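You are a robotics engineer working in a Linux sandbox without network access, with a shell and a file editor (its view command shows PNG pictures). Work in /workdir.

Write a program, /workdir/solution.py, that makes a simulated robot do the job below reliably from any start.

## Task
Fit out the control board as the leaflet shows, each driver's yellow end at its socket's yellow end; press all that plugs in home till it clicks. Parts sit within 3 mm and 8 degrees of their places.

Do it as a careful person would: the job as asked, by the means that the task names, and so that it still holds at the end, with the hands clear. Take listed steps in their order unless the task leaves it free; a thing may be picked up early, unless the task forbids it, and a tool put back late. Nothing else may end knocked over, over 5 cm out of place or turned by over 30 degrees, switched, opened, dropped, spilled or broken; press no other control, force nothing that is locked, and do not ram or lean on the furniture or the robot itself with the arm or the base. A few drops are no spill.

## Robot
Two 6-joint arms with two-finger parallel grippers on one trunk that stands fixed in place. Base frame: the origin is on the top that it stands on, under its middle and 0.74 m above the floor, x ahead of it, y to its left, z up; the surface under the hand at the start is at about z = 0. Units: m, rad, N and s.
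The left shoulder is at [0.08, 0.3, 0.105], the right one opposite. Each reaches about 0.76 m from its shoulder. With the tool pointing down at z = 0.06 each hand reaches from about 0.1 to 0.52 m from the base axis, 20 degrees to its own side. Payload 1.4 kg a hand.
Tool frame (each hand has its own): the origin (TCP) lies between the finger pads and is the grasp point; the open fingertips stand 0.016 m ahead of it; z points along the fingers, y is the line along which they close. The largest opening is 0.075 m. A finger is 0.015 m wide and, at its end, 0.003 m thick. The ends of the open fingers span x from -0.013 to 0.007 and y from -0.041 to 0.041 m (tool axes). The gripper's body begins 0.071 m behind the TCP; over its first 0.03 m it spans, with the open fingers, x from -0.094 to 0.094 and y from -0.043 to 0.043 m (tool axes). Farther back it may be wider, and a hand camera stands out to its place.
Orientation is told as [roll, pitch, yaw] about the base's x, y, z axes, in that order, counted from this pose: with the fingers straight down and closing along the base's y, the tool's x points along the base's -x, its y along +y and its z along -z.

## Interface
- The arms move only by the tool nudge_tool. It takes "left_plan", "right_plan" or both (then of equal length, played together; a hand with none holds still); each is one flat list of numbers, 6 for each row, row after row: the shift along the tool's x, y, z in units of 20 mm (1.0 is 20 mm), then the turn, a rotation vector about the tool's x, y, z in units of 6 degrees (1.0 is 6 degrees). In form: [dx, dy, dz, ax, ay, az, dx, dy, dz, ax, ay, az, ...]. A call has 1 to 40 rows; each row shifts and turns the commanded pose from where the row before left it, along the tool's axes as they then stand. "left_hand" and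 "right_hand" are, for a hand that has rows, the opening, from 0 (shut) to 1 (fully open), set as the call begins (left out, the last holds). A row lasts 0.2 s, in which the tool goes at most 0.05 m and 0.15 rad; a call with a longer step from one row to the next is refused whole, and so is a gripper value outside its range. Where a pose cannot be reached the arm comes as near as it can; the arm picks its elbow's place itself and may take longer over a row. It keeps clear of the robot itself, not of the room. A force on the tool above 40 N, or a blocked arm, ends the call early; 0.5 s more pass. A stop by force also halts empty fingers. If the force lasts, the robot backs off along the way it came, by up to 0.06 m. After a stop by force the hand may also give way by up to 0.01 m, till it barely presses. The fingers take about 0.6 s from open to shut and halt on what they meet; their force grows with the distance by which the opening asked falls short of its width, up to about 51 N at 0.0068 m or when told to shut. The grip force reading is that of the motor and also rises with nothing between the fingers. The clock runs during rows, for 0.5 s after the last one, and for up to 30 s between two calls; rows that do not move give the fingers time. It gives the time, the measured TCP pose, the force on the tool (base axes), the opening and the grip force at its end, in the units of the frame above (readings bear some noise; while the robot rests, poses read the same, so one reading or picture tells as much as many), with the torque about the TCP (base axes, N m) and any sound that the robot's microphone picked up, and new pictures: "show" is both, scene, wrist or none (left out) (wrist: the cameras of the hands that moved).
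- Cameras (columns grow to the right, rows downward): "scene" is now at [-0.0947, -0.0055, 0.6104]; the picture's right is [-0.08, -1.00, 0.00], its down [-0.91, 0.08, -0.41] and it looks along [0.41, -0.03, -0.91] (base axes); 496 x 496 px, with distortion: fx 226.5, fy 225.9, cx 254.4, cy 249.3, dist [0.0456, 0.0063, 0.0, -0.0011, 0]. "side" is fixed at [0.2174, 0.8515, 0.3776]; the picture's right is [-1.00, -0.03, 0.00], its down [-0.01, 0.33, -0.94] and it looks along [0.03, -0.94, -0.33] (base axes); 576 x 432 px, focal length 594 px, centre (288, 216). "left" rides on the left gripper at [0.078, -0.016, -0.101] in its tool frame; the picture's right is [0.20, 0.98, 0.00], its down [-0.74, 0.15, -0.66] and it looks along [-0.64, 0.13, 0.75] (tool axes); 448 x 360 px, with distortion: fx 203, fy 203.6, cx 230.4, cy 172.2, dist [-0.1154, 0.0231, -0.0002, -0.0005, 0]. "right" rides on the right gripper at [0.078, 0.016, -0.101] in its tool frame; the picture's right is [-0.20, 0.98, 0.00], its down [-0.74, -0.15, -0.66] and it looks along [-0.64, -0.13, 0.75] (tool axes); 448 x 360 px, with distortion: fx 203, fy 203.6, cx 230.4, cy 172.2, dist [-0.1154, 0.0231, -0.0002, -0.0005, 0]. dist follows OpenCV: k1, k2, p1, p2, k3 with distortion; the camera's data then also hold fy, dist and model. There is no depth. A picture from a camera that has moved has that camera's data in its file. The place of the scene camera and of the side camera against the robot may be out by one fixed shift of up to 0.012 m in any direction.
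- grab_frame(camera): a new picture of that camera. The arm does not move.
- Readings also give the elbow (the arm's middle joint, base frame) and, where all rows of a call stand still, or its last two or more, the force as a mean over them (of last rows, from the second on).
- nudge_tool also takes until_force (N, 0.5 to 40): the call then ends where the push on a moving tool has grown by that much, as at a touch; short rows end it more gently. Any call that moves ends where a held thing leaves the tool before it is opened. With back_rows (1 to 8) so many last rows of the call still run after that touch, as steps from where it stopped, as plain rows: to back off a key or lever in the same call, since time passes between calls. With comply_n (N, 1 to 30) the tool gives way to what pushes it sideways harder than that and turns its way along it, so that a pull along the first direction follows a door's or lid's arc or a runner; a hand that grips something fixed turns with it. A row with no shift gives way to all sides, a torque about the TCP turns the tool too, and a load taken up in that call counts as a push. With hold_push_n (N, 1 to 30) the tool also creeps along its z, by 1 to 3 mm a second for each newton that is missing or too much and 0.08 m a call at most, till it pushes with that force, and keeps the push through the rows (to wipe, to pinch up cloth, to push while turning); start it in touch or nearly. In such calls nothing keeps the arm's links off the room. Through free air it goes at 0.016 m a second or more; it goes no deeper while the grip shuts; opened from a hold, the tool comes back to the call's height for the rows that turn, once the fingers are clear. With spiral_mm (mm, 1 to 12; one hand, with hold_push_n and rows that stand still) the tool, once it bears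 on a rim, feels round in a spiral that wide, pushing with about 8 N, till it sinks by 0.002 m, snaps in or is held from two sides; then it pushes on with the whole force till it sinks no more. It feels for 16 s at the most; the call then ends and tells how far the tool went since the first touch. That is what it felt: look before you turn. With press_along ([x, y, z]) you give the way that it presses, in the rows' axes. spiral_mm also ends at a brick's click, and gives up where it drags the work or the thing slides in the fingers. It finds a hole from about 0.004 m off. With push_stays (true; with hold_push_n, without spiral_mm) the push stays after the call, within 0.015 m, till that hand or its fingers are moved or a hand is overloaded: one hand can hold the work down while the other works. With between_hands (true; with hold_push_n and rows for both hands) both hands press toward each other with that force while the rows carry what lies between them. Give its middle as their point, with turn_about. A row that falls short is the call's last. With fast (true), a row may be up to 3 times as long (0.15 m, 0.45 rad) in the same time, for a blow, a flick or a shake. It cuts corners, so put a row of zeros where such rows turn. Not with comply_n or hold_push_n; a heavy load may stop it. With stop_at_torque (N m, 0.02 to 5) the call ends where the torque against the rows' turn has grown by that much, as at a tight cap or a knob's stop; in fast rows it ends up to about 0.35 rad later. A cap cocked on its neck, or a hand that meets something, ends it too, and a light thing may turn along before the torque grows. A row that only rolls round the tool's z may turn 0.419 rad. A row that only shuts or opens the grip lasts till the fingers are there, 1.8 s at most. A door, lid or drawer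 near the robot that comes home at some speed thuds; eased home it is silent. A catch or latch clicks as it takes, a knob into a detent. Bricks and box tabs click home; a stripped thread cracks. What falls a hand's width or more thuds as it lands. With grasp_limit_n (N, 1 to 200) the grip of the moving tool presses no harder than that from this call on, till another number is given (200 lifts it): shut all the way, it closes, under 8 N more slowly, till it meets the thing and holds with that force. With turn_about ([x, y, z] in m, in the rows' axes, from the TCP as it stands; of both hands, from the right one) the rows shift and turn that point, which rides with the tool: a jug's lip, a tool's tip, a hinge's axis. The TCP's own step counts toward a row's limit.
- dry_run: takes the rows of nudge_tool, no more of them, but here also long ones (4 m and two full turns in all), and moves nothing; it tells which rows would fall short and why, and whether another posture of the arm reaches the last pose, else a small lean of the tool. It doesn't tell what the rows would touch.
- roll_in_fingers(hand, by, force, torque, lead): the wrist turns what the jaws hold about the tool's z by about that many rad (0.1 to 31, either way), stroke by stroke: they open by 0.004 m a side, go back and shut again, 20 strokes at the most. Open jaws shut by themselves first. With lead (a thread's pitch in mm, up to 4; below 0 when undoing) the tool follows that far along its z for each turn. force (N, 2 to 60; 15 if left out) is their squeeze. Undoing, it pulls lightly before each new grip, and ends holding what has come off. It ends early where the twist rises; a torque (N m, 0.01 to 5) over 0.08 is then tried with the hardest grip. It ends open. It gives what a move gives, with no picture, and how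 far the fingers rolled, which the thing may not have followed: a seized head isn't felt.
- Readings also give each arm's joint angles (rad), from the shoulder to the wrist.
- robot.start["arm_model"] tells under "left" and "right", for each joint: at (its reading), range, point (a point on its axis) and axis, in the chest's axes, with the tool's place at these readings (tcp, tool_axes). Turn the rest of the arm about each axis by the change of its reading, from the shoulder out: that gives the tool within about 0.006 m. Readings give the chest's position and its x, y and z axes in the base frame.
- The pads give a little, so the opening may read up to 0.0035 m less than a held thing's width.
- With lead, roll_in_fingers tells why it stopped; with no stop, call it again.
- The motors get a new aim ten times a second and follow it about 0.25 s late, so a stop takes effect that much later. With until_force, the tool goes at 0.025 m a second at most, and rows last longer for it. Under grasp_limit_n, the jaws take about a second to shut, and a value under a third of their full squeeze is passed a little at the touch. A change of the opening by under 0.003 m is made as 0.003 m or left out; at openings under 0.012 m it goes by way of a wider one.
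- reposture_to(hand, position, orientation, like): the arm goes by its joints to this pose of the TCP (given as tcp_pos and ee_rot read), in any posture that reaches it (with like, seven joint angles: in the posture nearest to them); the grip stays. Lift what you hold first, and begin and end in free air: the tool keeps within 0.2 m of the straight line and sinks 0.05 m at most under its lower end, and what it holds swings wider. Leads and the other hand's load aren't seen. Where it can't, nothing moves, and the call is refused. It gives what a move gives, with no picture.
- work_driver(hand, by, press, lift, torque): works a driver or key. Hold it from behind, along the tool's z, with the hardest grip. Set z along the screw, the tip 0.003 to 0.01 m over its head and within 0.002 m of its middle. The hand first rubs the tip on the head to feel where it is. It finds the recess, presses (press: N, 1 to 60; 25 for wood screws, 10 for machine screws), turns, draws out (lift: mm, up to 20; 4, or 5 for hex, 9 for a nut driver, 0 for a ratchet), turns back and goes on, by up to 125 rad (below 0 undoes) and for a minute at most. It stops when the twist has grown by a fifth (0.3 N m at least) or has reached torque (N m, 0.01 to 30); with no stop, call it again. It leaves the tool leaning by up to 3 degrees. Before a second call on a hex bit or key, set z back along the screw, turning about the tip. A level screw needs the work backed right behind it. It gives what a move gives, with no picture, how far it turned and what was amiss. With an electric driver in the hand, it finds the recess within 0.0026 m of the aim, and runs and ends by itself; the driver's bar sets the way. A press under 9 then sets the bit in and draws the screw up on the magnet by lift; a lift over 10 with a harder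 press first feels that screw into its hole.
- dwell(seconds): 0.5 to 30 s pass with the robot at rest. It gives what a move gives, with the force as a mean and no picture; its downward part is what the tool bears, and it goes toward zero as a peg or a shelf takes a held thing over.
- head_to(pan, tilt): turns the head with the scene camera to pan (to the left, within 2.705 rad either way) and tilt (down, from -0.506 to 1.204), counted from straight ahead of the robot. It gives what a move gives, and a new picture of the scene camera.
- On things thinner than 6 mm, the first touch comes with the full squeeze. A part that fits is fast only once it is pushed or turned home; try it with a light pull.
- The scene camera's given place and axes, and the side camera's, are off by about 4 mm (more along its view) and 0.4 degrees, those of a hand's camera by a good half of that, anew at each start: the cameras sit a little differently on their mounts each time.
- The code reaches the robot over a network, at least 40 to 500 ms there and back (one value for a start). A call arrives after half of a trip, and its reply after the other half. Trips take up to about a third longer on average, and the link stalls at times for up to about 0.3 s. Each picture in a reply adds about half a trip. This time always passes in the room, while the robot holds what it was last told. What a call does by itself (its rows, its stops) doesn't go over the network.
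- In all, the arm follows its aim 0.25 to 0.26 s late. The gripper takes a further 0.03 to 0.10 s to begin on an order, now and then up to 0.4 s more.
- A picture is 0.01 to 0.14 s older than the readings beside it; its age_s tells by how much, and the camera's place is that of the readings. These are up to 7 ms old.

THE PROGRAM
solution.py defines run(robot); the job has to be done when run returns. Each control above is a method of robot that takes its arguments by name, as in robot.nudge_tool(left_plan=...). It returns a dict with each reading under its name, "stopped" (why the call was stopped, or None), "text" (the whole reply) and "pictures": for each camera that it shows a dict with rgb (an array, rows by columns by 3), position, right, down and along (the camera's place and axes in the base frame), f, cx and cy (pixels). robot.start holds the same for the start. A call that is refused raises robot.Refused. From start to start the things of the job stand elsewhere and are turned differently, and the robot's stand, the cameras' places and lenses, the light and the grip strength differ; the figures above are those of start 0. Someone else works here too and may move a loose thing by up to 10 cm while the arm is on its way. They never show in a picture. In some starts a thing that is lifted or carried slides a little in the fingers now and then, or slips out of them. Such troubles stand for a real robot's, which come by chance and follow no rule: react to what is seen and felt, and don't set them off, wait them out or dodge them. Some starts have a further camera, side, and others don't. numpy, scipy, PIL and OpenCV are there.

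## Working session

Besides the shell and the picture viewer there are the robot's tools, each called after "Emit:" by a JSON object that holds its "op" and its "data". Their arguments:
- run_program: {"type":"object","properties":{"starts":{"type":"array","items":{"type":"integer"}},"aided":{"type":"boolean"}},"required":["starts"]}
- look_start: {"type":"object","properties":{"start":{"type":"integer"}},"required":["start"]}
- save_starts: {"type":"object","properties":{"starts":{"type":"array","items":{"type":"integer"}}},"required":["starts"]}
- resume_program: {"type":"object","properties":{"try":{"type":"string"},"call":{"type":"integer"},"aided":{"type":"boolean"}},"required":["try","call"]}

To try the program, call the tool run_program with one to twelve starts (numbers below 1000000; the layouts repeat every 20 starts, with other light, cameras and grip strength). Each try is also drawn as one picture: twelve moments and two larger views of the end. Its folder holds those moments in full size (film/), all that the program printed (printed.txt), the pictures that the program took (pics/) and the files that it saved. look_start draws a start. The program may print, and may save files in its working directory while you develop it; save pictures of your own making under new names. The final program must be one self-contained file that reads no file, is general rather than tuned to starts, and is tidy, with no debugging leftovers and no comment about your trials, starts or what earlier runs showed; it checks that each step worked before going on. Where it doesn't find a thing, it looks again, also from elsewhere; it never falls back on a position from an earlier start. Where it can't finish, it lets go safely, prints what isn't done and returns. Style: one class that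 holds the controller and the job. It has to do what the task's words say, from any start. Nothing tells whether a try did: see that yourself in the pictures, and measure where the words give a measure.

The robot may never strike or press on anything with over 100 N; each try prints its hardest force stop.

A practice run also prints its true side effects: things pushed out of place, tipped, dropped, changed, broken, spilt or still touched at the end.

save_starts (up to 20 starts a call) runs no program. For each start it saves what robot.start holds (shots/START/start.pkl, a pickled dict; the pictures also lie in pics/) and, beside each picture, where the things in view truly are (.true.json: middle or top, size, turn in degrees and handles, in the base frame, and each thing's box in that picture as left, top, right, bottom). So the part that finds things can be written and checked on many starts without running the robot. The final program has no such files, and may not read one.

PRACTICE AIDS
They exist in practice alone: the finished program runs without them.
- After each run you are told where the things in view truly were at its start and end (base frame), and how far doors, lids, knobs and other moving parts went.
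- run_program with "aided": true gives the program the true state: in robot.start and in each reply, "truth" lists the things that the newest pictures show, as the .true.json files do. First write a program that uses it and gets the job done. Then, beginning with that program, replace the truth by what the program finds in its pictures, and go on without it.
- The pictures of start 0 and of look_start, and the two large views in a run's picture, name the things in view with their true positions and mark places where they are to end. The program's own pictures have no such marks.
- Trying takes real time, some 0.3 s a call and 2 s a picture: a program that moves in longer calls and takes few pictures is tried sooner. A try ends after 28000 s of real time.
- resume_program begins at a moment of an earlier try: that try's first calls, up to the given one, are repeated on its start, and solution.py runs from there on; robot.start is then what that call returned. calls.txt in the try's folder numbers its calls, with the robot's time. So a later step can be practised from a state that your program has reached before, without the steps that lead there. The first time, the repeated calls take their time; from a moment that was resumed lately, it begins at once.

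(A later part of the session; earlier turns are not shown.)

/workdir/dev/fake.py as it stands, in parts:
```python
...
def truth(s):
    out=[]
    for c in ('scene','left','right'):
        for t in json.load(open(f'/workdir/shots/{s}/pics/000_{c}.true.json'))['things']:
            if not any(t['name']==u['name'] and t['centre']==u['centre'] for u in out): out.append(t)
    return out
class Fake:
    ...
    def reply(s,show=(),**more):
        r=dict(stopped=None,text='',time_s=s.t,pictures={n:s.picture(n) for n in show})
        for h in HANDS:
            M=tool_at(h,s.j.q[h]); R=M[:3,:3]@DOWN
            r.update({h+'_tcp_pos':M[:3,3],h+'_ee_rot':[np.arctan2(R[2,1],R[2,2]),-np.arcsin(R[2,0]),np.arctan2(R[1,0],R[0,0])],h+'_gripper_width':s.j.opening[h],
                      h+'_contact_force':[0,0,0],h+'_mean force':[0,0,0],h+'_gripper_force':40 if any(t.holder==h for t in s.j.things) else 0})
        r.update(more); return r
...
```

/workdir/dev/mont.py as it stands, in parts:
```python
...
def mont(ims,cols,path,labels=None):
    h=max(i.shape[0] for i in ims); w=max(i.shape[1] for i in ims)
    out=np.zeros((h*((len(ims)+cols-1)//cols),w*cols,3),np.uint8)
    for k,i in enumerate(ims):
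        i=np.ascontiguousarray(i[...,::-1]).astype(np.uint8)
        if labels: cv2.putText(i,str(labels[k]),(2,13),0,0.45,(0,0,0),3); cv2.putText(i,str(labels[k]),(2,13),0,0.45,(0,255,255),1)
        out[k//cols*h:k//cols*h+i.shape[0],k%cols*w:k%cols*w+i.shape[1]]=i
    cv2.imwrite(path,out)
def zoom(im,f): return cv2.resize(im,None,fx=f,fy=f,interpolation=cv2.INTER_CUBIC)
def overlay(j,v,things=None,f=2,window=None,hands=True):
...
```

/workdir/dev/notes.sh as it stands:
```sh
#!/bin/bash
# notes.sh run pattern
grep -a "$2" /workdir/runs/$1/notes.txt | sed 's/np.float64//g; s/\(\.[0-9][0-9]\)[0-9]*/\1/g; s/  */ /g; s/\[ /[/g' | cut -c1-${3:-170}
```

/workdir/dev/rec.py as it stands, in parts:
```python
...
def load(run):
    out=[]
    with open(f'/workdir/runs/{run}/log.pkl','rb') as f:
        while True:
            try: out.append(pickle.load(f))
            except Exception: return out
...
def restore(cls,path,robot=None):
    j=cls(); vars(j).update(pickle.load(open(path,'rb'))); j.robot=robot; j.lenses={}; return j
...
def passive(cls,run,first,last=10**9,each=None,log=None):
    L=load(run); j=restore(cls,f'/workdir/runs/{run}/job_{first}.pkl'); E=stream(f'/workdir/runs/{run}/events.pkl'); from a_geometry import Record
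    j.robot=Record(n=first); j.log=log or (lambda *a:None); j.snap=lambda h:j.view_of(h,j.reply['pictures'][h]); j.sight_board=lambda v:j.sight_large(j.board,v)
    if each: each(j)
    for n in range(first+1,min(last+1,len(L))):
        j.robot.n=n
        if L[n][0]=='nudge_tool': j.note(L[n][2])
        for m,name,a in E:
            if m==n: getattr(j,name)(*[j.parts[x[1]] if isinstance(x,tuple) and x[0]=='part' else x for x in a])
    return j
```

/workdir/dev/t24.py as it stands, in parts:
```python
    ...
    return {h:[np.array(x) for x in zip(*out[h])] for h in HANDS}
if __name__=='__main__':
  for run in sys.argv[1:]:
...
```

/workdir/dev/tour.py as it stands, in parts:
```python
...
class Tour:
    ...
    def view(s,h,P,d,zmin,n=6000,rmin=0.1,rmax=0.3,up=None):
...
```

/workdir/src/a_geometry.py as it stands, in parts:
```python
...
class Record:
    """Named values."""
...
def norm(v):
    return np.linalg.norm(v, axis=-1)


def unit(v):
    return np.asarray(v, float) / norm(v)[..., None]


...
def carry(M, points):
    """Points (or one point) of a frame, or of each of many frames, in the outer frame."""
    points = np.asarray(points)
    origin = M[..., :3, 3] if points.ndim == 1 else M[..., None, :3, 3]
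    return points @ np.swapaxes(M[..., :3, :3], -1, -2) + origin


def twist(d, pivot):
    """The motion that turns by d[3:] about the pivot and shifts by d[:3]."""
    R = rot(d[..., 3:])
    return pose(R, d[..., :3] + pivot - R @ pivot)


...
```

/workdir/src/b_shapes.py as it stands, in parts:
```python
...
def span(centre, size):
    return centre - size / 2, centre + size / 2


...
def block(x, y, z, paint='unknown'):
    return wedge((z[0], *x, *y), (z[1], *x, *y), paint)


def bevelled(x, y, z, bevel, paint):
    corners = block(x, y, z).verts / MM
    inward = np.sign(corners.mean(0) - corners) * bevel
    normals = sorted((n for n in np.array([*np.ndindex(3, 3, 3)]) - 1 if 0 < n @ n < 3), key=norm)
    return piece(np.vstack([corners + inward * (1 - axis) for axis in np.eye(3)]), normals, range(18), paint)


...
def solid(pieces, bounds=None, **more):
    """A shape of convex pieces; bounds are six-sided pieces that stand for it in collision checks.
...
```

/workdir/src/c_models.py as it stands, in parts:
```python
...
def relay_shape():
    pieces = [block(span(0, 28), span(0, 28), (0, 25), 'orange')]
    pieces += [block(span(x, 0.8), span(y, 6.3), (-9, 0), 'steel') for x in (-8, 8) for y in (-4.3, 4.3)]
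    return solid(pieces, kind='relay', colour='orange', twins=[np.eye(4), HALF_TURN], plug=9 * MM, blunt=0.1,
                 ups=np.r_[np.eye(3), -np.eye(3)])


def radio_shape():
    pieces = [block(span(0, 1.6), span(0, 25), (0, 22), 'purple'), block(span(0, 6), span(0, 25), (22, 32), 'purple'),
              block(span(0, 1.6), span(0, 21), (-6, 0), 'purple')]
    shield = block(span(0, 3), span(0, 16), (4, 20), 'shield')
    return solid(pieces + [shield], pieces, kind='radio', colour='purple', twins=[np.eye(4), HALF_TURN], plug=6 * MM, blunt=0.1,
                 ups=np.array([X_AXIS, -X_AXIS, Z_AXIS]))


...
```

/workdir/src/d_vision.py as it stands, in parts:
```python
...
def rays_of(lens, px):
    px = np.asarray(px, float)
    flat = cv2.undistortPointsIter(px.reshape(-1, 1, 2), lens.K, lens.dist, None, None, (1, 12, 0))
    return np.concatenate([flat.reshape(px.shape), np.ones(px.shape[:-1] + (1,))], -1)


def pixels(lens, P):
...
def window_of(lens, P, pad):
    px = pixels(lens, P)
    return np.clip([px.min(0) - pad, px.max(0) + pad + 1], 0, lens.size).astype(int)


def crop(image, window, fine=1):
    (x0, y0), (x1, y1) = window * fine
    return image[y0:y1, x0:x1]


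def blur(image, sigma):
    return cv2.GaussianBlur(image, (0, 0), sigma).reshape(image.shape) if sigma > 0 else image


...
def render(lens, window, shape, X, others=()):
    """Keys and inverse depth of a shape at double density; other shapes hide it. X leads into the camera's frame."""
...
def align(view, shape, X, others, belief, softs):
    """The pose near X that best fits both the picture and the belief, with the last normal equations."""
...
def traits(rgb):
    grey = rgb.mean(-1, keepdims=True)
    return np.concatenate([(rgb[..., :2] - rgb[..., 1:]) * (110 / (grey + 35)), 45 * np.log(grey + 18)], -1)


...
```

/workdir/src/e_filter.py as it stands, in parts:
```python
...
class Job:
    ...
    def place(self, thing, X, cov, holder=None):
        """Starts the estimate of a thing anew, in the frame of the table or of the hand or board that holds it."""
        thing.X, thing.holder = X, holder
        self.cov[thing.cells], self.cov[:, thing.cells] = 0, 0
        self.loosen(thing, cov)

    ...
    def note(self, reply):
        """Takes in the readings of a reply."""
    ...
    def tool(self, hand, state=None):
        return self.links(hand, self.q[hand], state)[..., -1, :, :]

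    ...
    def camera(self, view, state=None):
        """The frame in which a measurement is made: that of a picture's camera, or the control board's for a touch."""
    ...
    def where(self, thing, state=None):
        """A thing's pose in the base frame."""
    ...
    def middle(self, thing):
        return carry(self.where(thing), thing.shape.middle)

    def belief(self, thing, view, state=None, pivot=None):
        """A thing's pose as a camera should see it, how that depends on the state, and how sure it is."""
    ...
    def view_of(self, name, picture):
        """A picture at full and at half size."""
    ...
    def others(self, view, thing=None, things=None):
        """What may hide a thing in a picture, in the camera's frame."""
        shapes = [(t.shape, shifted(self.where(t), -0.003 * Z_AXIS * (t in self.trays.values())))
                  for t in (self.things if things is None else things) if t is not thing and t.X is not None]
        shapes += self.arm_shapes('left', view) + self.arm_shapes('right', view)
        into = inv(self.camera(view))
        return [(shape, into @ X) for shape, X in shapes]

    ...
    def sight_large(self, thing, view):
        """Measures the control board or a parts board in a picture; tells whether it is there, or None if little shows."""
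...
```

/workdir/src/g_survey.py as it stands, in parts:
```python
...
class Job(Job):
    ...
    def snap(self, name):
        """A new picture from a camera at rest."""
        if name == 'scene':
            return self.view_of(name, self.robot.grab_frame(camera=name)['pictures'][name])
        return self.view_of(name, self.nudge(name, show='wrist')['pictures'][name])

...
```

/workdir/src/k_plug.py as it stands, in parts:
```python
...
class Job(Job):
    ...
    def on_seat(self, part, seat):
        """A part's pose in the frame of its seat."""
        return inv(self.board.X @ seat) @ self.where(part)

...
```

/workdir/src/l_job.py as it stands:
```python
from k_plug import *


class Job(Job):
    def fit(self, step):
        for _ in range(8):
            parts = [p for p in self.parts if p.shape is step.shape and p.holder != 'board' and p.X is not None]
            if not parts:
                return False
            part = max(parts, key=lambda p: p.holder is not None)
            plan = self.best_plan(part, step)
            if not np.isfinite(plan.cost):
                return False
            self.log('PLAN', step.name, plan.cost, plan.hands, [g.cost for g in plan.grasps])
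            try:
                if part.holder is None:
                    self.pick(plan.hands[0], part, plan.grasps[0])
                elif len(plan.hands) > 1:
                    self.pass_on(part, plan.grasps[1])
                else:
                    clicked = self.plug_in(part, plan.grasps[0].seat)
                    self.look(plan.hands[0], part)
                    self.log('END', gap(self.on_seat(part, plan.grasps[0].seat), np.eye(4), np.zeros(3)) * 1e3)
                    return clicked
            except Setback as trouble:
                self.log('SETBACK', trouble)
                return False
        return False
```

View /workdir/v/a.png

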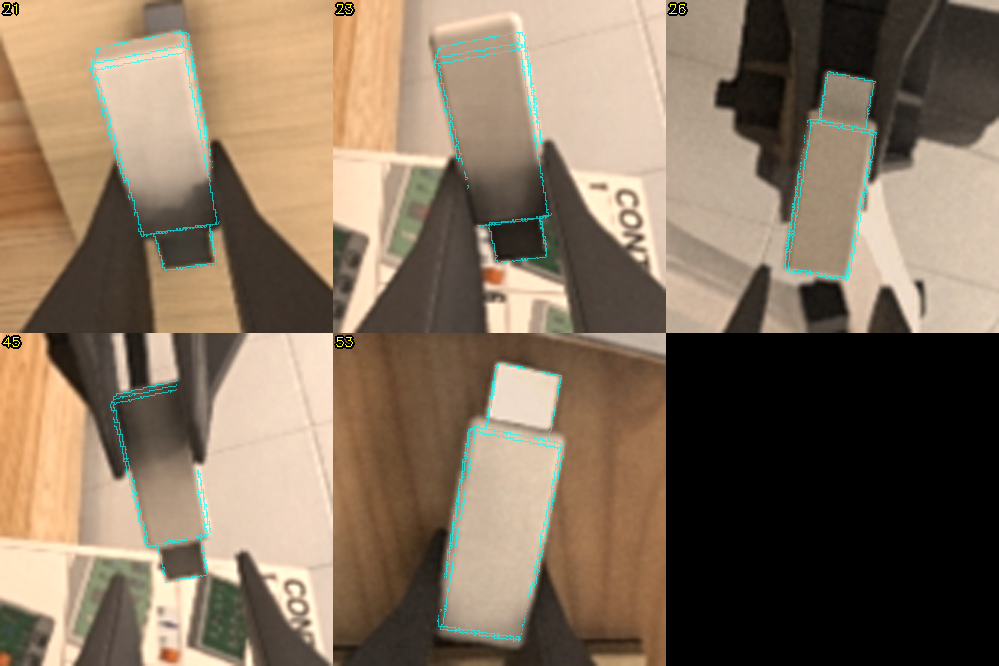

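```bash
cd /workdir; python3 -c "
import sys; sys.path[:0]=['dev']
from fake import *
for s in (0,1,2):
  for t in truth(s):
    if t['name'][:4] in('memo','fan ') : print(t)
from mont import *
L=load('019_start0'); ims=[]
for n,h,c in((21,'right',(228,150)),(23,'right',(228,150)),(26,'left',None),(53,'left',(232,130))):
    im=L[n][2]['pictures'][h]['rgb']
    if c: ims.append(zoom(im[c[1]-60:c[1]+60,c[0]-35:c[0]+35],6))
mont(ims,3,'v/a.png')
"
```

```text
{'name': 'fan bridge', 'centre': [0.382, -0.28, 0.029], 'size': [0.22, 0.046, 0.04], 'yaw': -72.0, 'tilt': 0, 'foot_top_z': [0.009, 0.049], 'box': [296, 161, 367, 197]}
{'name': 'memory stick', 'centre': [0.237, -0.385, 0.02], 'size': [0.018, 0.009, 0.052], 'yaw': -90.0, 'tilt': 90, 'foot_top_z': [0.015, 0.024], 'box': [371, 211, 377, 222]}
{'name': 'fan bridge', 'centre': [0.517, -0.367, 0.025], 'size': [0.22, 0.046, 0.04], 'yaw': -51.0, 'tilt': 3, 'foot_top_z': [0.0, 0.05], 'box': [304, 200, 331, 228]}
{'name': 'memory stick', 'centre': [0.337, -0.382, 0.02], 'size': [0.018, 0.009, 0.052], 'yaw': -89.0, 'tilt': 90, 'foot_top_z': [0.015, 0.024], 'box': [338, 240, 348, 252]}
{'name': 'fan bridge', 'centre': [0.452, -0.371, 0.025], 'size': [0.22, 0.046, 0.04], 'yaw': -102.0, 'tilt': 3, 'foot_top_z': [0.0, 0.05], 'box': [323, 162, 396, 188]}
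{'name': 'memory stick', 'centre': [0.279, -0.346, 0.02], 'size': [0.018, 0.009, 0.052], 'yaw': -106.0, 'tilt': 90, 'foot_top_z': [0.015, 0.024], 'box': [362, 217, 369, 234]}
```

View /workdir/v/a.png

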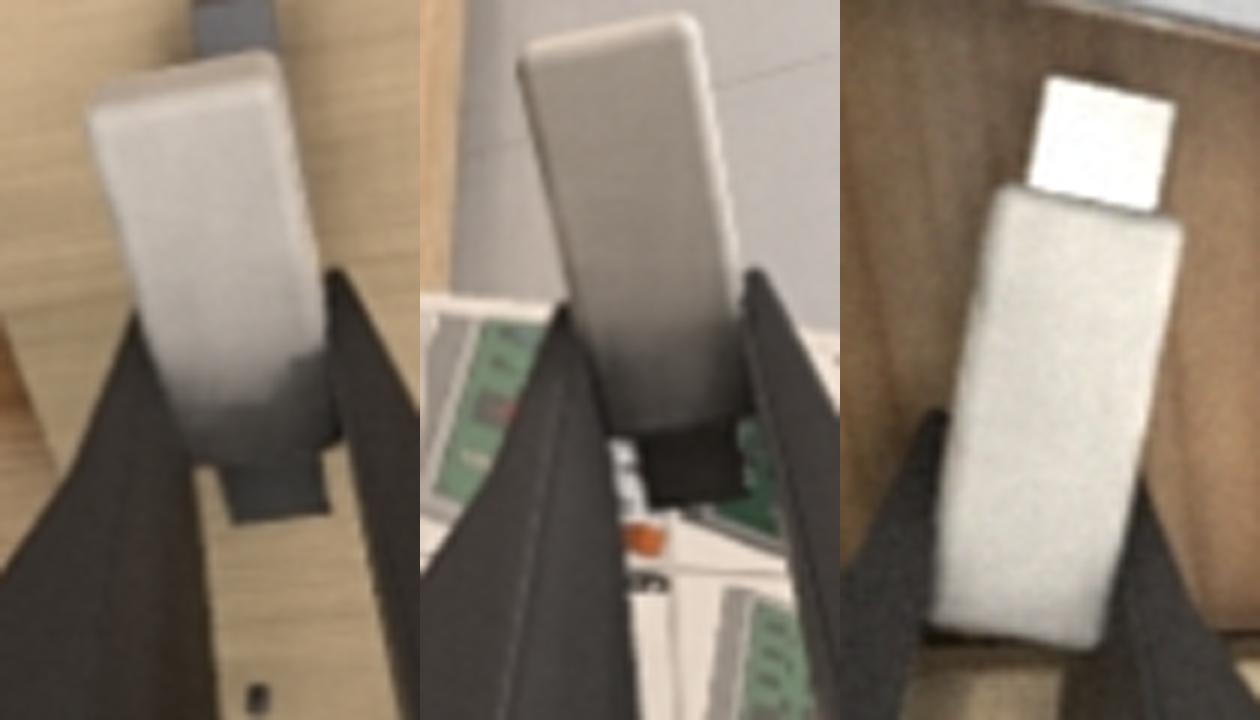

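```bash
cd /workdir; cat > dev/t40.py <<'E'
from rec import *
from l_job import *
from mont import *
cv2.setNumThreads(1)
ims=[];lab=[]; cases=[]
run='019_start0'; L=load(run)
for n in (14,21,23,26,36,44,45,53):
    j=passive(Job,run,0,n-1); j.note(L[n][2]); p=j.parts[10]
    (h,pic),=j.reply['pictures'].items(); v=j.view_of(h,pic); j.sight_large(j.board,v)
    b=j.belief(p,v); others=j.others(v,p); own=b.J[:,p.cells]; slip=SLIPS[p.holder]*4; wide=Record(X=b.X,pivot=b.pivot,cov=b.cov+own@slip@own.T)
    res=[]; t0=time.process_time(); r=np.random.default_rng(0)
    for k in range(40):
        d=np.sqrt(np.diag(slip))*r.normal(size=6)*.6
        f=align(v,p.shape,twist(own@d,b.pivot)@b.X,others,wide,[(.9,8),(.5,8),(0,8)])
        if f: res.append((f.edges,np.linalg.solve(own,gap(f.X,b.X,b.pivot))*1e3,f))
    res.sort(key=lambda r:-r[0])
    print(n,h,'%.1fs'%(time.process_time()-t0),[int(r[0]) for r in res[:12]])
    for r in res[:2]: print('   ',int(r[0]),r[1].round(1))
    p.X=inv(j.tool(p.holder) if p.holder else np.eye(4))@j.camera(v)@res[0][2].X; w=window_of(v.lens,b.pivot[None],55)
    ims+=[overlay(j,v,[p],3,w)]; lab+=[n]
mont(ims,4,'v/a.png',lab)
E
python3 dev/t40.py
```

```text
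14 right 4.1s [75, 59, 51, -68, -72, -93, -120, -154, -238, -280, -295, -405]
    75 [  0.2   0.8   1.6 -10.6  74.8  -9.8]
    59 [ 0.2  0.8  1.5 -7.6 74.1 -9.6]
21 right 4.2s [170, 169, 166, 161, 161, 158, 157, 153, 125, 116, 112, 106]
    170 [  1.7  -0.1  -1.8 -18.9 -12.4   0.2]
    169 [  1.7  -0.1  -1.9 -19.9 -11.2   0.9]
23 right 5.6s [177, 84, 11, -52, -115, -196, -228, -245, -248, -268, -272, -292]
    177 [  1.9   0.2   1.9  -5.4 -75.7   2.7]
    84 [  1.7   0.1   1.7  -8.8 -52.9   4.7]
26 left 2.8s [622, 620, 619, 618, 617, 617, 617, 617, 616, 616, 615, 615]
    622 [  2.3  -0.1   0.3  -6.  -89.4   4.6]
    620 [  2.3  -0.1   0.3  -5.2 -93.1   4.1]
36 left 3.0s [634, 626, 625, 625, 620, 613, 602, 601, 596, 595, 580, 571]
    634 [  -0.2   -0.1    7.    13.3 -267.7  -12.4]
    626 [  -0.3   -0.1    7.1   14.7 -281.   -11.6]
44 left 3.6s [247, 224, 216, 209, 198, 171, 137, 128, 126, 125, 113, 112]
    247 [  1.4   0.5   1.3 -21.8 261.4 -24. ]
    224 [  1.5   0.4   1.3 -22.9 264.4 -24. ]
45 right 2.5s [127, 121, 112, 111, 108, 104, 103, 98, 81, 75, 71, 69]
    127 [ -0.5   0.3  -3.9  -4.  -92.5  28. ]
    121 [  3.2   0.   -6.1 -21.6   2.7  14.6]
53 left 3.3s [922, 861, 858, 816, 711, 677, 647, 613, 606, 598, 594, 580]
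    922 [   1.    -0.3   -5.     0.2 -191.6    8.9]
    861 [   1.    -0.1   -4.3    9.6 -210.    11.2]
```

View /workdir/v/a.png

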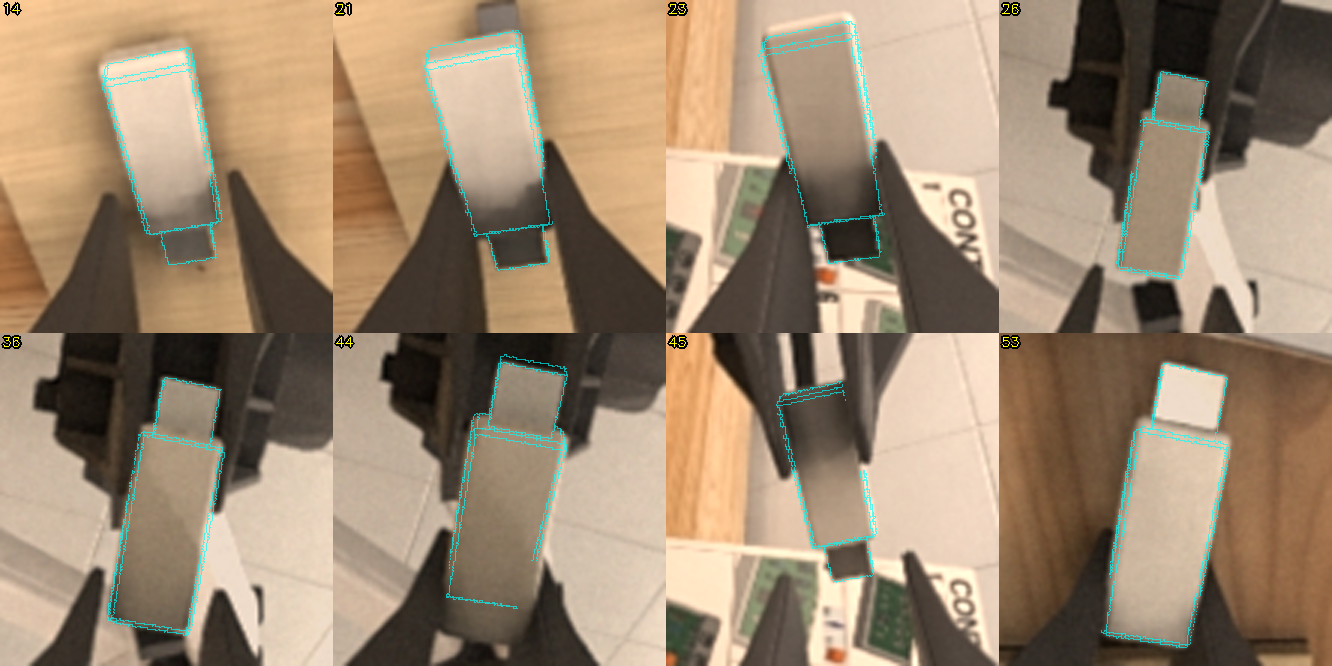

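```bash
cd /workdir; cat > dev/t41.py <<'E'
from rec import *
from l_job import *
from mont import *
cv2.setNumThreads(1)
if not os.path.exists('/tmp/cases.pkl'):
    cases=[]; run='019_start0'; L=load(run)
    for n in (4,14,21,23,26,36,45,53):
        j=passive(Job,run,0,n-1); j.note(L[n][2]); p=j.parts[10]
        (h,pic),=j.reply['pictures'].items(); v=j.view_of(h,pic); j.sight_large(j.board,v)
        b=j.belief(p,v); others=[o for o in j.others(v,p)][-10:]; own=b.J[:,p.cells]; slip=SLIPS[p.holder]*4; wide=Record(X=b.X,pivot=b.pivot,cov=b.cov+own@slip@own.T)
        cases.append((n,v,others,wide,own,slip))
    pickle.dump(cases,open('/tmp/cases.pkl','wb'))
cases=pickle.load(open('/tmp/cases.pkl','rb'))
def shape(z0,z1,w=18,t=9,bev=.9,pl=-12):
    body, plug = (span(0, w), span(0, t), (z0, z1)), block(span(0, 12), span(0, 4.5), (pl, 0), 'steel')
    return solid([bevelled(*body, bev, 'ivory') if bev else block(*body,'ivory'), plug], kind='stick', blunt=0.1)
def score(sh,N=10):
    out=[]
    for n,v,others,wide,own,slip in cases:
        r=np.random.default_rng(0); fs=[align(v,sh,twist(own@(np.sqrt(np.diag(slip))*r.normal(size=6)*.4*(k>0)),wide.pivot)@wide.X,others,wide,[(.9,6),(.5,5),(0,6)]) for k in range(N)]
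        out.append(max([f for f in fs if f],key=lambda f:f.edges))
    return out
if __name__=='__main__':
  for a in eval(sys.argv[1]):
    fs=score(shape(*a)); print(a,[int(f.edges) for f in fs],int(sum(f.edges for f in fs)),flush=True)
E
python3 dev/t41.py "[(0,40),(-1,41),(-2,42),(0,42),(-2,40),(-1,43),(0,40,18,9,0),(-1,41,18,9,0)]"
```

```text
Traceback (most recent call last):
  File "/workdir/dev/t41.py", line 25, in <module>
    fs=score(shape(*a)); print(a,[int(f.edges) for f in fs],int(sum(f.edges for f in fs)),flush=True)
             ~~~~~^^^^
  File "/workdir/dev/t41.py", line 16, in shape
    return solid([bevelled(*body, bev, 'ivory') if bev else block(*body,'ivory'), plug], kind='stick', blunt=0.1)
  File "/workdir/src/b_shapes.py", line 70, in solid
    planes=np.array([np.c_[p.normals, -p.offsets] for p in bounds]), corners=np.array([p.verts for p in bounds]))
           ~~~~~~~~^^^^^^^^^^^^^^^^^^^^^^^^^^^^^^^^^^^^^^^^^^^^^^^^
ValueError: setting an array element with a sequence. The requested array has an inhomogeneous shape after 1 dimensions. The detected shape was (2,) + inhomogeneous part.
```

```bash
cd /workdir; sed -i "s/plug\], kind='stick'/plug], [plug], kind='stick'/" dev/t41.py; python3 dev/t41.py "[(0,40),(-1,41),(-2,42),(0,42)]" & python3 dev/t41.py "[(-2,40),(-1,43),(0,40,18,9,0),(-1,41,18,9,0)]"; wait
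```

```text
(-2, 40) [822, -64, 285, -101, 750, 700, 291, 1206] 3891
(0, 40) [773, 52, 165, -14, 617, 630, 121, 594] 2940
(-1, 43) [767, -87, 244, -150, 672, 411, 198, 830] 2886
(-1, 41) [851, 73, 275, -194, 718, 740, 286, 1265] 4016
(0, 40, 18, 9, 0) [792, 284, 153, 210, 396, 607, 81, 596] 3122
(-2, 42) [731, -40, 268, -190, 777, 617, 209, 1033] 3405
(-1, 41, 18, 9, 0) [823, 211, 254, -128, 571, 677, 227, 689] 3326
(0, 42) [815, 90, 214, -27, 664, 733, 242, 705] 3438
```

```bash
cd /workdir; sed -i "s/def score(sh,N=10)/def score(sh,N=16)/" dev/t41.py; python3 dev/t41.py "[(-1,41,18,9,1.5),(-1,41,18,9,2.2),(-1,41,18.6,9,1.5),(-1,41,18,10,1.5),(-1.5,40.5,18,9,1.5)]" & python3 dev/t41.py "[(-2,40,18,9,1.5),(-1,40,18,9,1.5),(-1,41,18,9,.6),(-1,41,18,8,1.),(-1,41,17.5,9,.9)]"; wait
```

```text
(-1, 41, 18, 9, 1.5) [774, 43, -35, 168, 800, 569, 140, 944] 3405
(-2, 40, 18, 9, 1.5) [830, 47, -111, 60, 828, 565, 152, 1126] 3499
(-1, 41, 18, 9, 2.2) [614, 86, 146, 198, 683, 839, -123, 805] 3252
(-1, 40, 18, 9, 1.5) [716, -9, -141, 240, 776, 492, 128, 749] 2953
(-1, 41, 18.6, 9, 1.5) [734, -66, 149, 346, 707, 446, 179, 788] 3286
(-1, 41, 18, 9, 0.6) [836, 126, 267, -85, 658, 775, 329, 860] 3768
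(-1, 41, 18, 10, 1.5) [807, 74, -30, 87, 792, 557, 144, 1198] 3630
(-1, 41, 18, 8, 1.0) [796, 104, 227, 54, 753, 741, 253, 657] 3587
(-1.5, 40.5, 18, 9, 1.5) [819, 47, -58, 73, 802, 586, 160, 1017] 3449
(-1, 41, 17.5, 9, 0.9) [783, 2, 74, -266, 767, 739, 265, 788] 3154
```

```bash
cd /workdir; ls runs | tail -12 | tr '\n' ' '; for r in 017_start0 018_start0; do echo $r; dev/notes.sh $r " part " 150 | awk '$5!="None" && $5!="board" && $NF>3' | head -14; done; python3 - <<'E'
import sys; sys.path[:0]=['dev']
from rec import *
from mont import *
ims=[];lab=[]
for run,ns in(('019_start0',((21,'right'),(23,'right'),(44,'left'),(48,'left'),(53,'left'))),):
  L=load(run)
  for n,h in ns:
    ims.append(zoom(L[n][2]['pictures'][h]['rgb'][75:205,190:270],2)); lab.append(n)
L=load('018_start0'); k=0
for n,(name,kw,r) in enumerate(L):
    for h in ('left','right'):
        if n and h in r.get('pictures',{}) and 0.014<r[h+'_gripper_width']<0.0185 and k<7: ims.append(zoom(r['pictures'][h]['rgb'][75:205,190:270],2)); lab.append('18:%d'%n); k+=1
mont(ims,6,'v/a.png',lab)
E
```

```text
012_start7 012_start8 012_start9 013_start0 013_start3 014_start0 015_start0 016_start0 017_start0 017_start2 018_start0 019_start0 017_start0
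291 121 part driver left right area 453 colour 0.88 edges 0.48 cost 2.12 miss [1.42 2.08 -1.57 22.63 25.52 66.88] odds 5.54
580 361 part relay left left area 2900 colour 1.75 edges -0.28 cost 0.89 miss [0.31 -1.08 2.28 -74.35 5.79 -4.58] odds 77.1
607 383 part relay right left area 896 colour 1.77 edges 0.16 cost 0.85 miss [-0.76 -1.26 -1.31 -6.57 55.47 -45.95] odds 15.64
615 386 part relay right right area 2576 colour 1.61 edges 0.06 cost 0.61 miss [-0.1 -0.75 2.82 41.48 -17.86 -4.26] odds 13.26
626 393 part relay right left area 2351 colour 1.54 edges -0.05 cost 0.76 miss [-3.25 -4.04 0.94 5.41 10.76 57.7 ] odds 25.92
636 402 part relay right right area 2682 colour 1.32 edges -0.25 cost 0.65 miss [1.03 1.7 2.84 94.32 -17.87 -19.69] odds 21.65
637 403 part relay right left area 2170 colour 1.47 edges -0.19 cost 0.72 miss [-1.11 -1.18 0.29 -32.05 36.87 123.69] odds 32.45
646 412 part relay right right area 2623 colour 1.33 edges -0.26 cost 0.68 miss [0.5 0.19 1.36 125.54 -28.52 -15.37] odds 25.44
648 413 part relay right left area 2103 colour 1.54 edges -0.14 cost 0.71 miss [-1.07 -1.24 0.45 -17.76 23.43 103.67] odds 17.49
657 419 part relay right right area 2620 colour 1.28 edges -0.22 cost 0.66 miss [0.47 0.33 1.16 149.61 -30.46 -21.69] odds 60.15
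659 420 part relay right left area 1871 colour 1.58 edges -0.12 cost 0.6 miss [-1.05 -0.52 0.39 -26.52 27.99 142.82] odds 62.43
018_start0
746 21 part stick right right area 2227 colour 1.19 edges -0.42 cost 0.85 miss [-1.23 -7.14 1.35 215.64 -51.99 -40.81] odds 15.73
752 23 part stick right right area 2108 colour -0.01 edges -0.38 cost 0.82 miss [-0.61 -2.86 7.31 149.49 -9.1 -5.06] odds 21.39
758 26 part stick right left area 1034 colour -0.01 edges 0.56 cost 0.78 miss [-0.64 -4.79 5.62 261.55 47.41 56.1 ] odds 17.19
778 45 part stick left right area 1452 colour -0.03 edges -0.25 cost 1.35 miss [1.35 5.17 -1.15 -151.74 -1.83 23.73] odds 4.38
800 54 part stick left left area 1398 colour -0.55 edges -0.47 cost 0.77 miss [0.55 -10.32 7.98 143.14 37.69 15.84] odds 31.97
801 55 part stick left right area 351 colour -0.9 edges -0.51 cost 1.09 miss [-10.44 -1.91 -4.73 15.25 -28.3 -11.13] odds 26.32
811 64 part stick left left area 1398 colour -0.35 edges -0.41 cost 0.76 miss [0.45 -10.64 8.51 149.77 24.95 15.95] odds 34.54
812 65 part stick left right area 383 colour -0.32 edges -0.7 cost 1.19 miss [-10.21 -2.25 -4.67 31.65 -113.8 -15.36] odds 26.03
```

View /workdir/v/a.png

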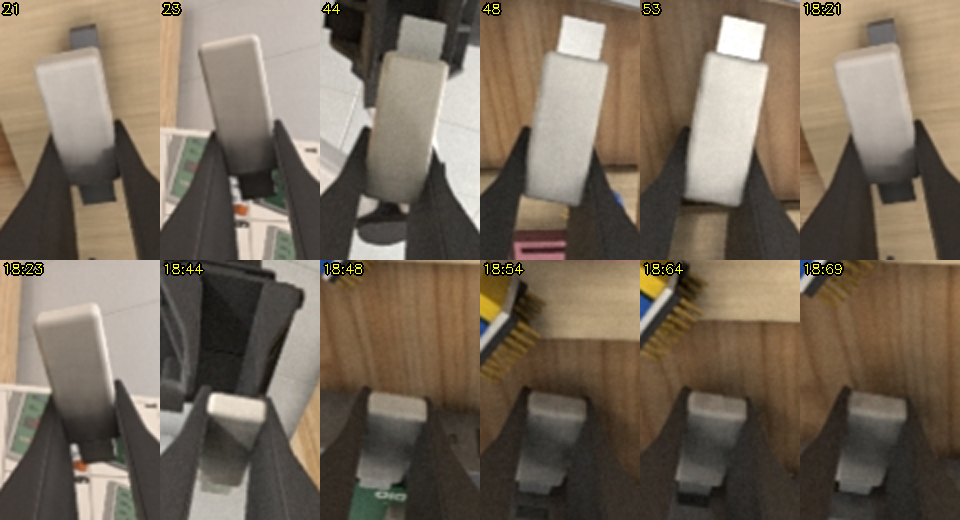

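```bash
cd /workdir; cat > dev/t42.py <<'E'
from rec import *
from l_job import *
from mont import *
cv2.setNumThreads(1)
def outline(lens, shape, X, others):
    window = window_of(lens, carry(X, shape.verts), 4)
    keys, nearness = render(lens, window, shape, X, others)
    masks = shape.named[keys]
    free = cv2.erode((keys != 1).astype(np.uint8), np.ones((5, 5), np.uint8), borderValue=0) > 0
    row, col, paint = np.nonzero((masks > cv2.erode(masks, cv2.getStructuringElement(cv2.MORPH_CROSS,(3,3))).reshape(masks.shape)) & free[..., None])
    gy, gx = np.gradient(blur(masks, 1.5), axis=(0, 1))
    normals = -unit(np.c_[gx[row, col, paint], gy[row, col, paint]] + 1e-9)
    px = (np.c_[col, row] + 0.5 + 0.5 * normals) / 2 - 0.5 + window[0]
    return rays_of(lens, px) / nearness[row, col, None], normals
def trace(view, shape, others, belief, rng):
    look = traits(view.rgb); X=belief.X; mean=np.zeros(6); cov=belief.cov*2; firm=np.linalg.inv(belief.cov)
    for soft,N in ((1.5,3000),(1.0,1500),(0.6,1000),(0.4,1000),(0.4,1000)):
        gy,gx=np.gradient(blur(look,soft),axis=(0,1))
        X=twist(mean,belief.pivot)@belief.X
        P,n=outline(view.lens,shape,X,others); k=slice(None,None,len(P)//150+1); P,n=carry(inv(X),P[k]),n[k]
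        if len(P)<10: return None
        d=rng.multivariate_normal(mean,cov,N); d[0]=mean
        px=pixels(view.lens,carry(twist(d,belief.pivot)@belief.X,P)).astype(F32)
        g=cv2.remap(gx,px,None,cv2.INTER_LINEAR)*n[:,:1]+cv2.remap(gy,px,None,cv2.INTER_LINEAR)*n[:,1:]
        s=np.log1p((g*g).sum(-1)/C**2).mean(1)
        t=s-PRI*(d@firm*d).sum(1); top=np.argsort(-t)[:N//40]
        mean=d[top[0]] ; cov=(d[top]-mean).T@(d[top]-mean)/len(top)+belief.cov/300
    return Record(X=twist(mean,belief.pivot)@belief.X,score=s[top[0]])
C=2.;PRI=.01
def cases_of(run,calls):
    out=[];L=load(run)
    for n in calls:
        j=passive(Job,run,0,n-1); j.note(L[n][2]); p=j.parts[10]
        (h,pic),=j.reply['pictures'].items(); v=j.view_of(h,pic); j.sight_large(j.board,v)
        b=j.belief(p,v); others=j.others(v,p); own=b.J[:,p.cells]; slip=SLIPS[p.holder]; wide=Record(X=b.X,pivot=b.pivot,cov=b.cov+own@slip@own.T)
        out.append((n,v,others,wide,own,slip))
    return out
def draw(v,sh,X,others,w,f=3):
    im=zoom(np.clip(crop(v.rgb,w),0,255).astype(np.uint8),f); P,n=outline(v.lens,sh,X,others); px=((pixels(v.lens,P)-w[0]+.5)*f).astype(int)
    ok=(px>=0).all(1)&(px<im.shape[1::-1]).all(1); im[px[ok,1],px[ok,0]]=(0,255,255); return im
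def shape(z0,z1,w=18,t=9,bev=.9,pl=-12):
    body, plug = (span(0, w), span(0, t), (z0, z1)), block(span(0, 12), span(0, 4.5), (pl, 0), 'steel')
    return solid([bevelled(*body, bev, 'ivory') if bev else block(*body,'ivory'), plug], [plug], kind='stick', blunt=0.1)
if __name__=='__main__':
  if not os.path.exists('/tmp/cases2.pkl'): pickle.dump(cases_of('019_start0',(4,14,21,23,26,36,44,45,53,55))+cases_of('018_start0',(23,44,48,54,64)),open('/tmp/cases2.pkl','wb'))
  cases=pickle.load(open('/tmp/cases2.pkl','rb'))
  for a in eval(sys.argv[1]):
    sh=shape(*a); ims=[];lab=[]; tot=[]; t0=time.process_time()
    for n,v,others,wide,own,slip in cases:
        fs=[trace(v,sh,others,wide,np.random.default_rng(k)) for k in range(2)]; fs=[f for f in fs if f]
        f=max(fs,key=lambda f:f.score); tot.append(f.score)
        if len(sys.argv)>2: print(n,*['%.2f %s'%(f.score,(np.linalg.solve(own,gap(f.X,wide.X,wide.pivot))*1e3).round(1)[[0,2,4]]) for f in fs])
        ims.append(draw(v,sh,f.X,others,window_of(v.lens,wide.pivot[None],50))[:,45:-45]); lab.append(n)
    print(a,np.round(tot,2),round(sum(tot),2),'%.1fs'%(time.process_time()-t0),flush=True)
  mont(ims,5,'v/a.png',lab)
E
python3 dev/t42.py "[(0,40),(-2,40),(-1,41)]"; python3 dev/t42.py "[(-1,41)]" v
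```

```text
(0, 40) [2.79 2.34 2.42 2.39 2.8  3.17 2.38 2.61 3.59 2.98 2.27 2.68 2.59 2.38 2.87] 40.26 2.9s
(-2, 40) [2.79 2.42 2.52 2.66 2.96 3.4  3.05 2.67 3.8  3.   2.22 2.84 2.72 2.57 2.94] 42.56 2.8s
(-1, 41) [2.78 2.41 2.53 2.63 2.92 3.44 2.98 2.72 3.74 3.07 2.22 2.81 2.71 2.62 2.96] 42.56 3.0s
4 2.77 [ 3.2  0.7 17.3] 2.78 [ 2.7  1.7 36.7]
14 2.41 [-0.3  0.7  7.1] 2.39 [  0.1  -0.1 -17. ]
21 2.53 [ 0.4 -1.1 14. ] 2.49 [ 1.2 -2.4 36.2]
23 2.63 [  -1.8    9.6 -283.7] 2.60 [  -2.     9.9 -286.5]
26 2.92 [  2.1   1.3 -76.2] 2.88 [  2.1   1.5 -86.5]
36 3.44 [  -0.1    4.5 -119.6] 3.34 [  -0.2    4.7 -169.1]
44 2.54 [   1.9   -4.7 -239.2] 2.98 [   2.    -5.2 -219.1]
45 2.66 [   3.3   -8.3 -129.5] 2.72 [  2.5  -7.  -83.8]
53 3.74 [   1.6   -4.3 -300.5] 3.74 [   1.9   -4.9 -293.2]
55 3.07 [   0.1   -7.2 -235.3] 2.97 [  -0.1   -6.7 -229.6]
23 2.22 [-3.4  3.7 25.8] 2.11 [ -0.8  -0.9 145.8]
44 2.72 [ -2.3   3.1 -25.2] 2.81 [ -2.7   3.7 -32.1]
48 2.71 [ -1.2  -0.1 -61.3] 2.59 [ -1.1  -0.2 -59.6]
54 2.62 [  -3.2   -1.  -199.2] 2.54 [ -0.9  -0.3 -41.1]
64 2.96 [  -4.7    0.4 -236. ] 2.84 [  -4.5   -0.  -240. ]
(-1, 41) [2.78 2.41 2.53 2.63 2.92 3.44 2.98 2.72 3.74 3.07 2.22 2.81 2.71 2.62 2.96] 42.56 3.0s
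```

View /workdir/v/a.png

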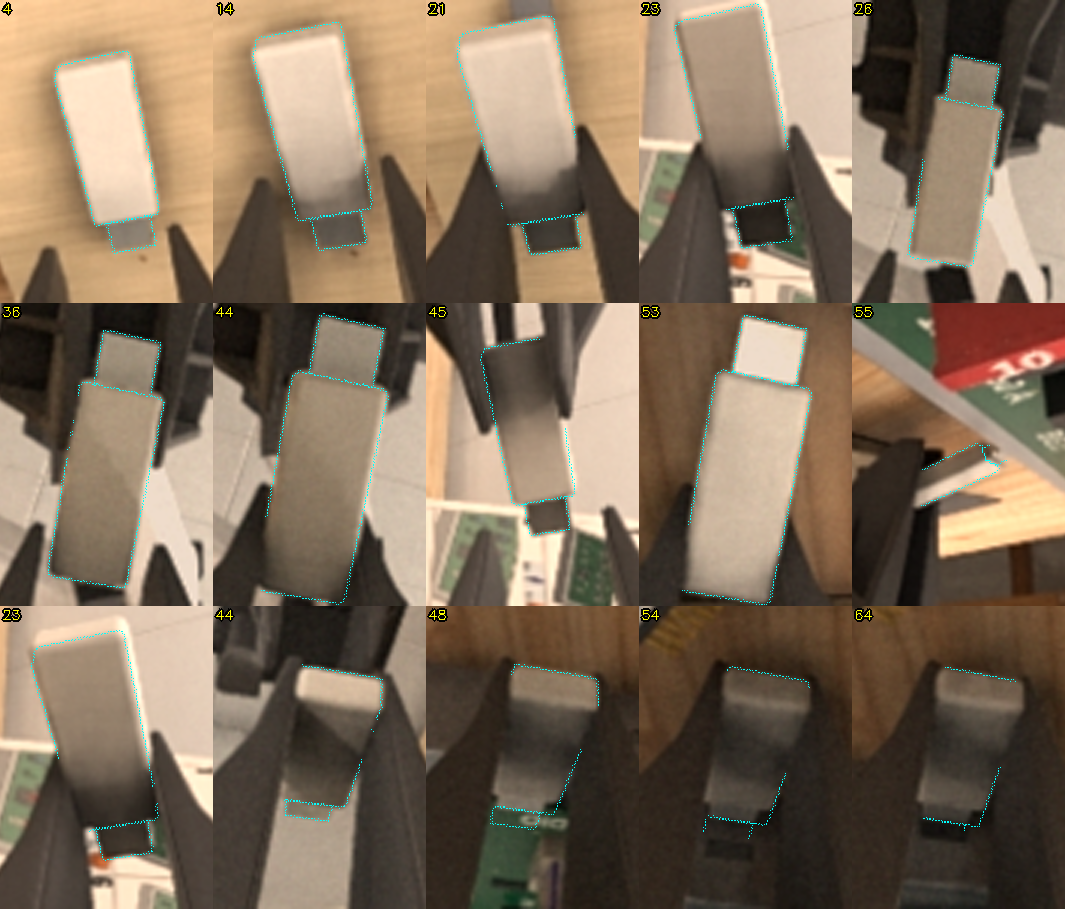

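```bash
cd /workdir; ls runs/017_start0 runs/017_start2 | tr '\n' ' '; dev/notes.sh 017_start0 "shut\|PLAN" 90 | head -60 | awk '{printf "%s | ", $0}'
```

```text
runs/017_start0: calls.txt film film.png job_231.pkl job_339.pkl job_425.pkl job_469.pkl job_97.pkl log.pkl look notes.txt pics printed.txt solution.py  runs/017_start2: calls.txt film film.png job_202.pkl job_317.pkl job_391.pkl job_440.pkl job_449.pkl job_80.pkl log.pkl look notes.txt pics printed.txt solution.py 258 97 PLAN X driver 2.27 ['left', 'right'] [(0.29), (0.81)] | 277 114 shut left 19.4 20.3 51.1 | 280 116 PLAN X driver 2.48 ['left', 'right'] [(0.29), (0.81)] | 305 135 shut right 12.9 14.0 51.5 | 312 140 PLAN X driver 0.83 ['right'] [(0.83)] | 416 231 PLAN 10 A fuse 4.16 ['right', 'left'] [(1.21), (0.90)] | 439 249 shut right 18.0 19.0 51.2 | 441 251 PLAN 10 A fuse 3.89 ['right', 'left'] [(0.96), (0.90)] | 467 271 shut left 4.2 5.0 51.1 | 475 276 PLAN 10 A fuse 0.91 ['left'] [(0.90)] | 548 339 PLAN relay 1.62 ['left', 'right'] [(0.10), (0.51)] | 573 357 shut left 26.9 28.0 51.5 | 575 359 PLAN relay 1.65 ['left', 'right'] [(0.10), (0.54)] | 602 379 shut right 27.3 28.0 51.2 | 611 384 PLAN relay 0.55 ['right'] [(0.54)] | 668 425 PLAN radio card 0.44 ['left'] [(0.43)] | 690 444 shut left 5.1 6.0 50.8 | 692 446 PLAN radio card 0.42 ['left'] [(0.42)] | 721 469 PLAN fan bridge 0.57 ['right'] [(0.57)] | 746 487 shut right 45.4 46.0 51.1 | 748 489 PLAN fan bridge 0.46 ['right'] [(0.45)] | 
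```

```bash
cd /workdir; cat > dev/t43.py <<'E'
"""Collects sighting cases from run 017 (belief before each look)."""
from t42 import *
import re,glob
def replay(cls,run,first,last,each=None,log=None):
    L=load(run); j=restore(cls,f'/workdir/runs/{run}/job_{first}.pkl'); j.robot=Record(n=first); j.log=log or (lambda *a:None); j.aims={}
    j.snap=lambda h:j.view_of(h,j.reply['pictures'][h]); j.sight_board=lambda v:j.sight_large(j.board,v)
    N=[l.split() for l in open(f'/workdir/runs/{run}/notes.txt',errors='ignore') if re.match(r'\d+ \d+ ',l)]
    for s in j.steps:
        if s.shape.kind in SHAPES: s.shape.__dict__.update({k:v for k,v in vars(SHAPES[s.shape.kind](s.shape.colour)).items()})
    part=None
    for n in range(first+1,last+1):
        j.robot.n=n
        if L[n][0]=='nudge_tool': j.note(L[n][2])
        for w in N:
            if int(w[1])!=n: continue
            if w[2]=='part':
                if part is None: part=min([p for p in j.parts if p.name==w[3] and p.X is not None and p.holder is None],key=lambda p:norm(j.middle(p)-j.tool(w[5])[:3,3]))
                if w[4]=='board' and part.holder!='board': return j,part
                if each: each(j,n,w[5],part)
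                j.look(w[5],part)
            if w[2]=='shut' and part:
                X=inv(j.tool(w[3]))@j.where(part); k=abs(X[1,:3]).argmax(); a=X[:3,k]*np.sign(X[1,k]); m=carry(X,part.shape.middle)
                X=twist(np.r_[0,-m[1],0,np.cross(a,Y_AXIS)],m)@X; j.place(part,X,IN_FINGERS,w[3])
            if w[2] in('SEAT','PECK') and part and log: log(w[2],w[3],*[gap(j.on_seat(part,s.seat@t),np.eye(4),np.zeros(3))*1e3 for s in j.steps for t in s.shape.twins if s.shape.kind==part.name and norm(gap(j.on_seat(part,s.seat@t),np.eye(4),np.zeros(3))*[1,1,1,.02,.02,.02])<.015])
    return j,part
SHAPES={}
SEG=[('017_start0',97,231),('017_start0',231,339),('017_start0',339,425),('017_start0',425,469),('017_start2',80,202),('017_start2',202,317),('017_start2',317,391),('017_start2',391,440)]
if __name__=='__main__':
    out=[]
    def each(j,n,h,p):
        v=j.snap(h); st=j.state.copy(),j.cov.copy(),[t.X for t in j.things]; j.sight_large(j.board,v)
        b=j.belief(p,v); own=b.J[:,p.cells]; slip=SLIPS[p.holder]; v.lens=v.lens; del v.half; v.rgb=v.rgb.astype(np.float16)
        out.append((n,v,j.others(v,p),Record(X=b.X,pivot=b.pivot,cov=b.cov+own@slip@own.T,near=b.cov),own,p.name,getattr(p.shape,'colour'),p.holder))
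        j.state,j.cov=st[:2]
        for t,X in zip(j.things,st[2]): t.X=X
    for seg in SEG: replay(Job,*seg,each); print(seg,len(out),flush=True)
    pickle.dump(out,open('/tmp/cases3.pkl','wb'))
E
python3 dev/t43.py; cat > dev/t44.py <<'E'
from t42 import *
cases=pickle.load(open('/tmp/cases3.pkl','rb'))
for c in cases: c[1].rgb=c[1].rgb.astype(F32)
mk=dict(driver=driver_shape,fuse=fuse_shape,relay=lambda c:relay_shape(),radio=lambda c:radio_shape())
if __name__=='__main__':
  ims=[];lab=[]
  for n,v,others,wide,own,kind,colour,holder in cases[int(sys.argv[1])::3][:48]:
    sh=mk[kind](colour); f=trace(v,sh,others,wide,np.random.default_rng(0))
    if f: w=window_of(v.lens,wide.pivot[None],1.15*sh.radius*v.lens.f/wide.pivot[2]); im=draw(v,sh,f.X,others,w); ims.append(cv2.resize(im,(170,170))); lab.append('%d %.1f'%(n,f.score))
  mont(ims,8,'v/a.png',lab)
E
python3 dev/t44.py 0
```

```text
('017_start0', 97, 231) 18
('017_start0', 231, 339) 36
('017_start0', 339, 425) 55
('017_start0', 425, 469) 63
('017_start2', 80, 202) 88
('017_start2', 202, 317) 113
('017_start2', 317, 391) 130
('017_start2', 391, 440) 141
```

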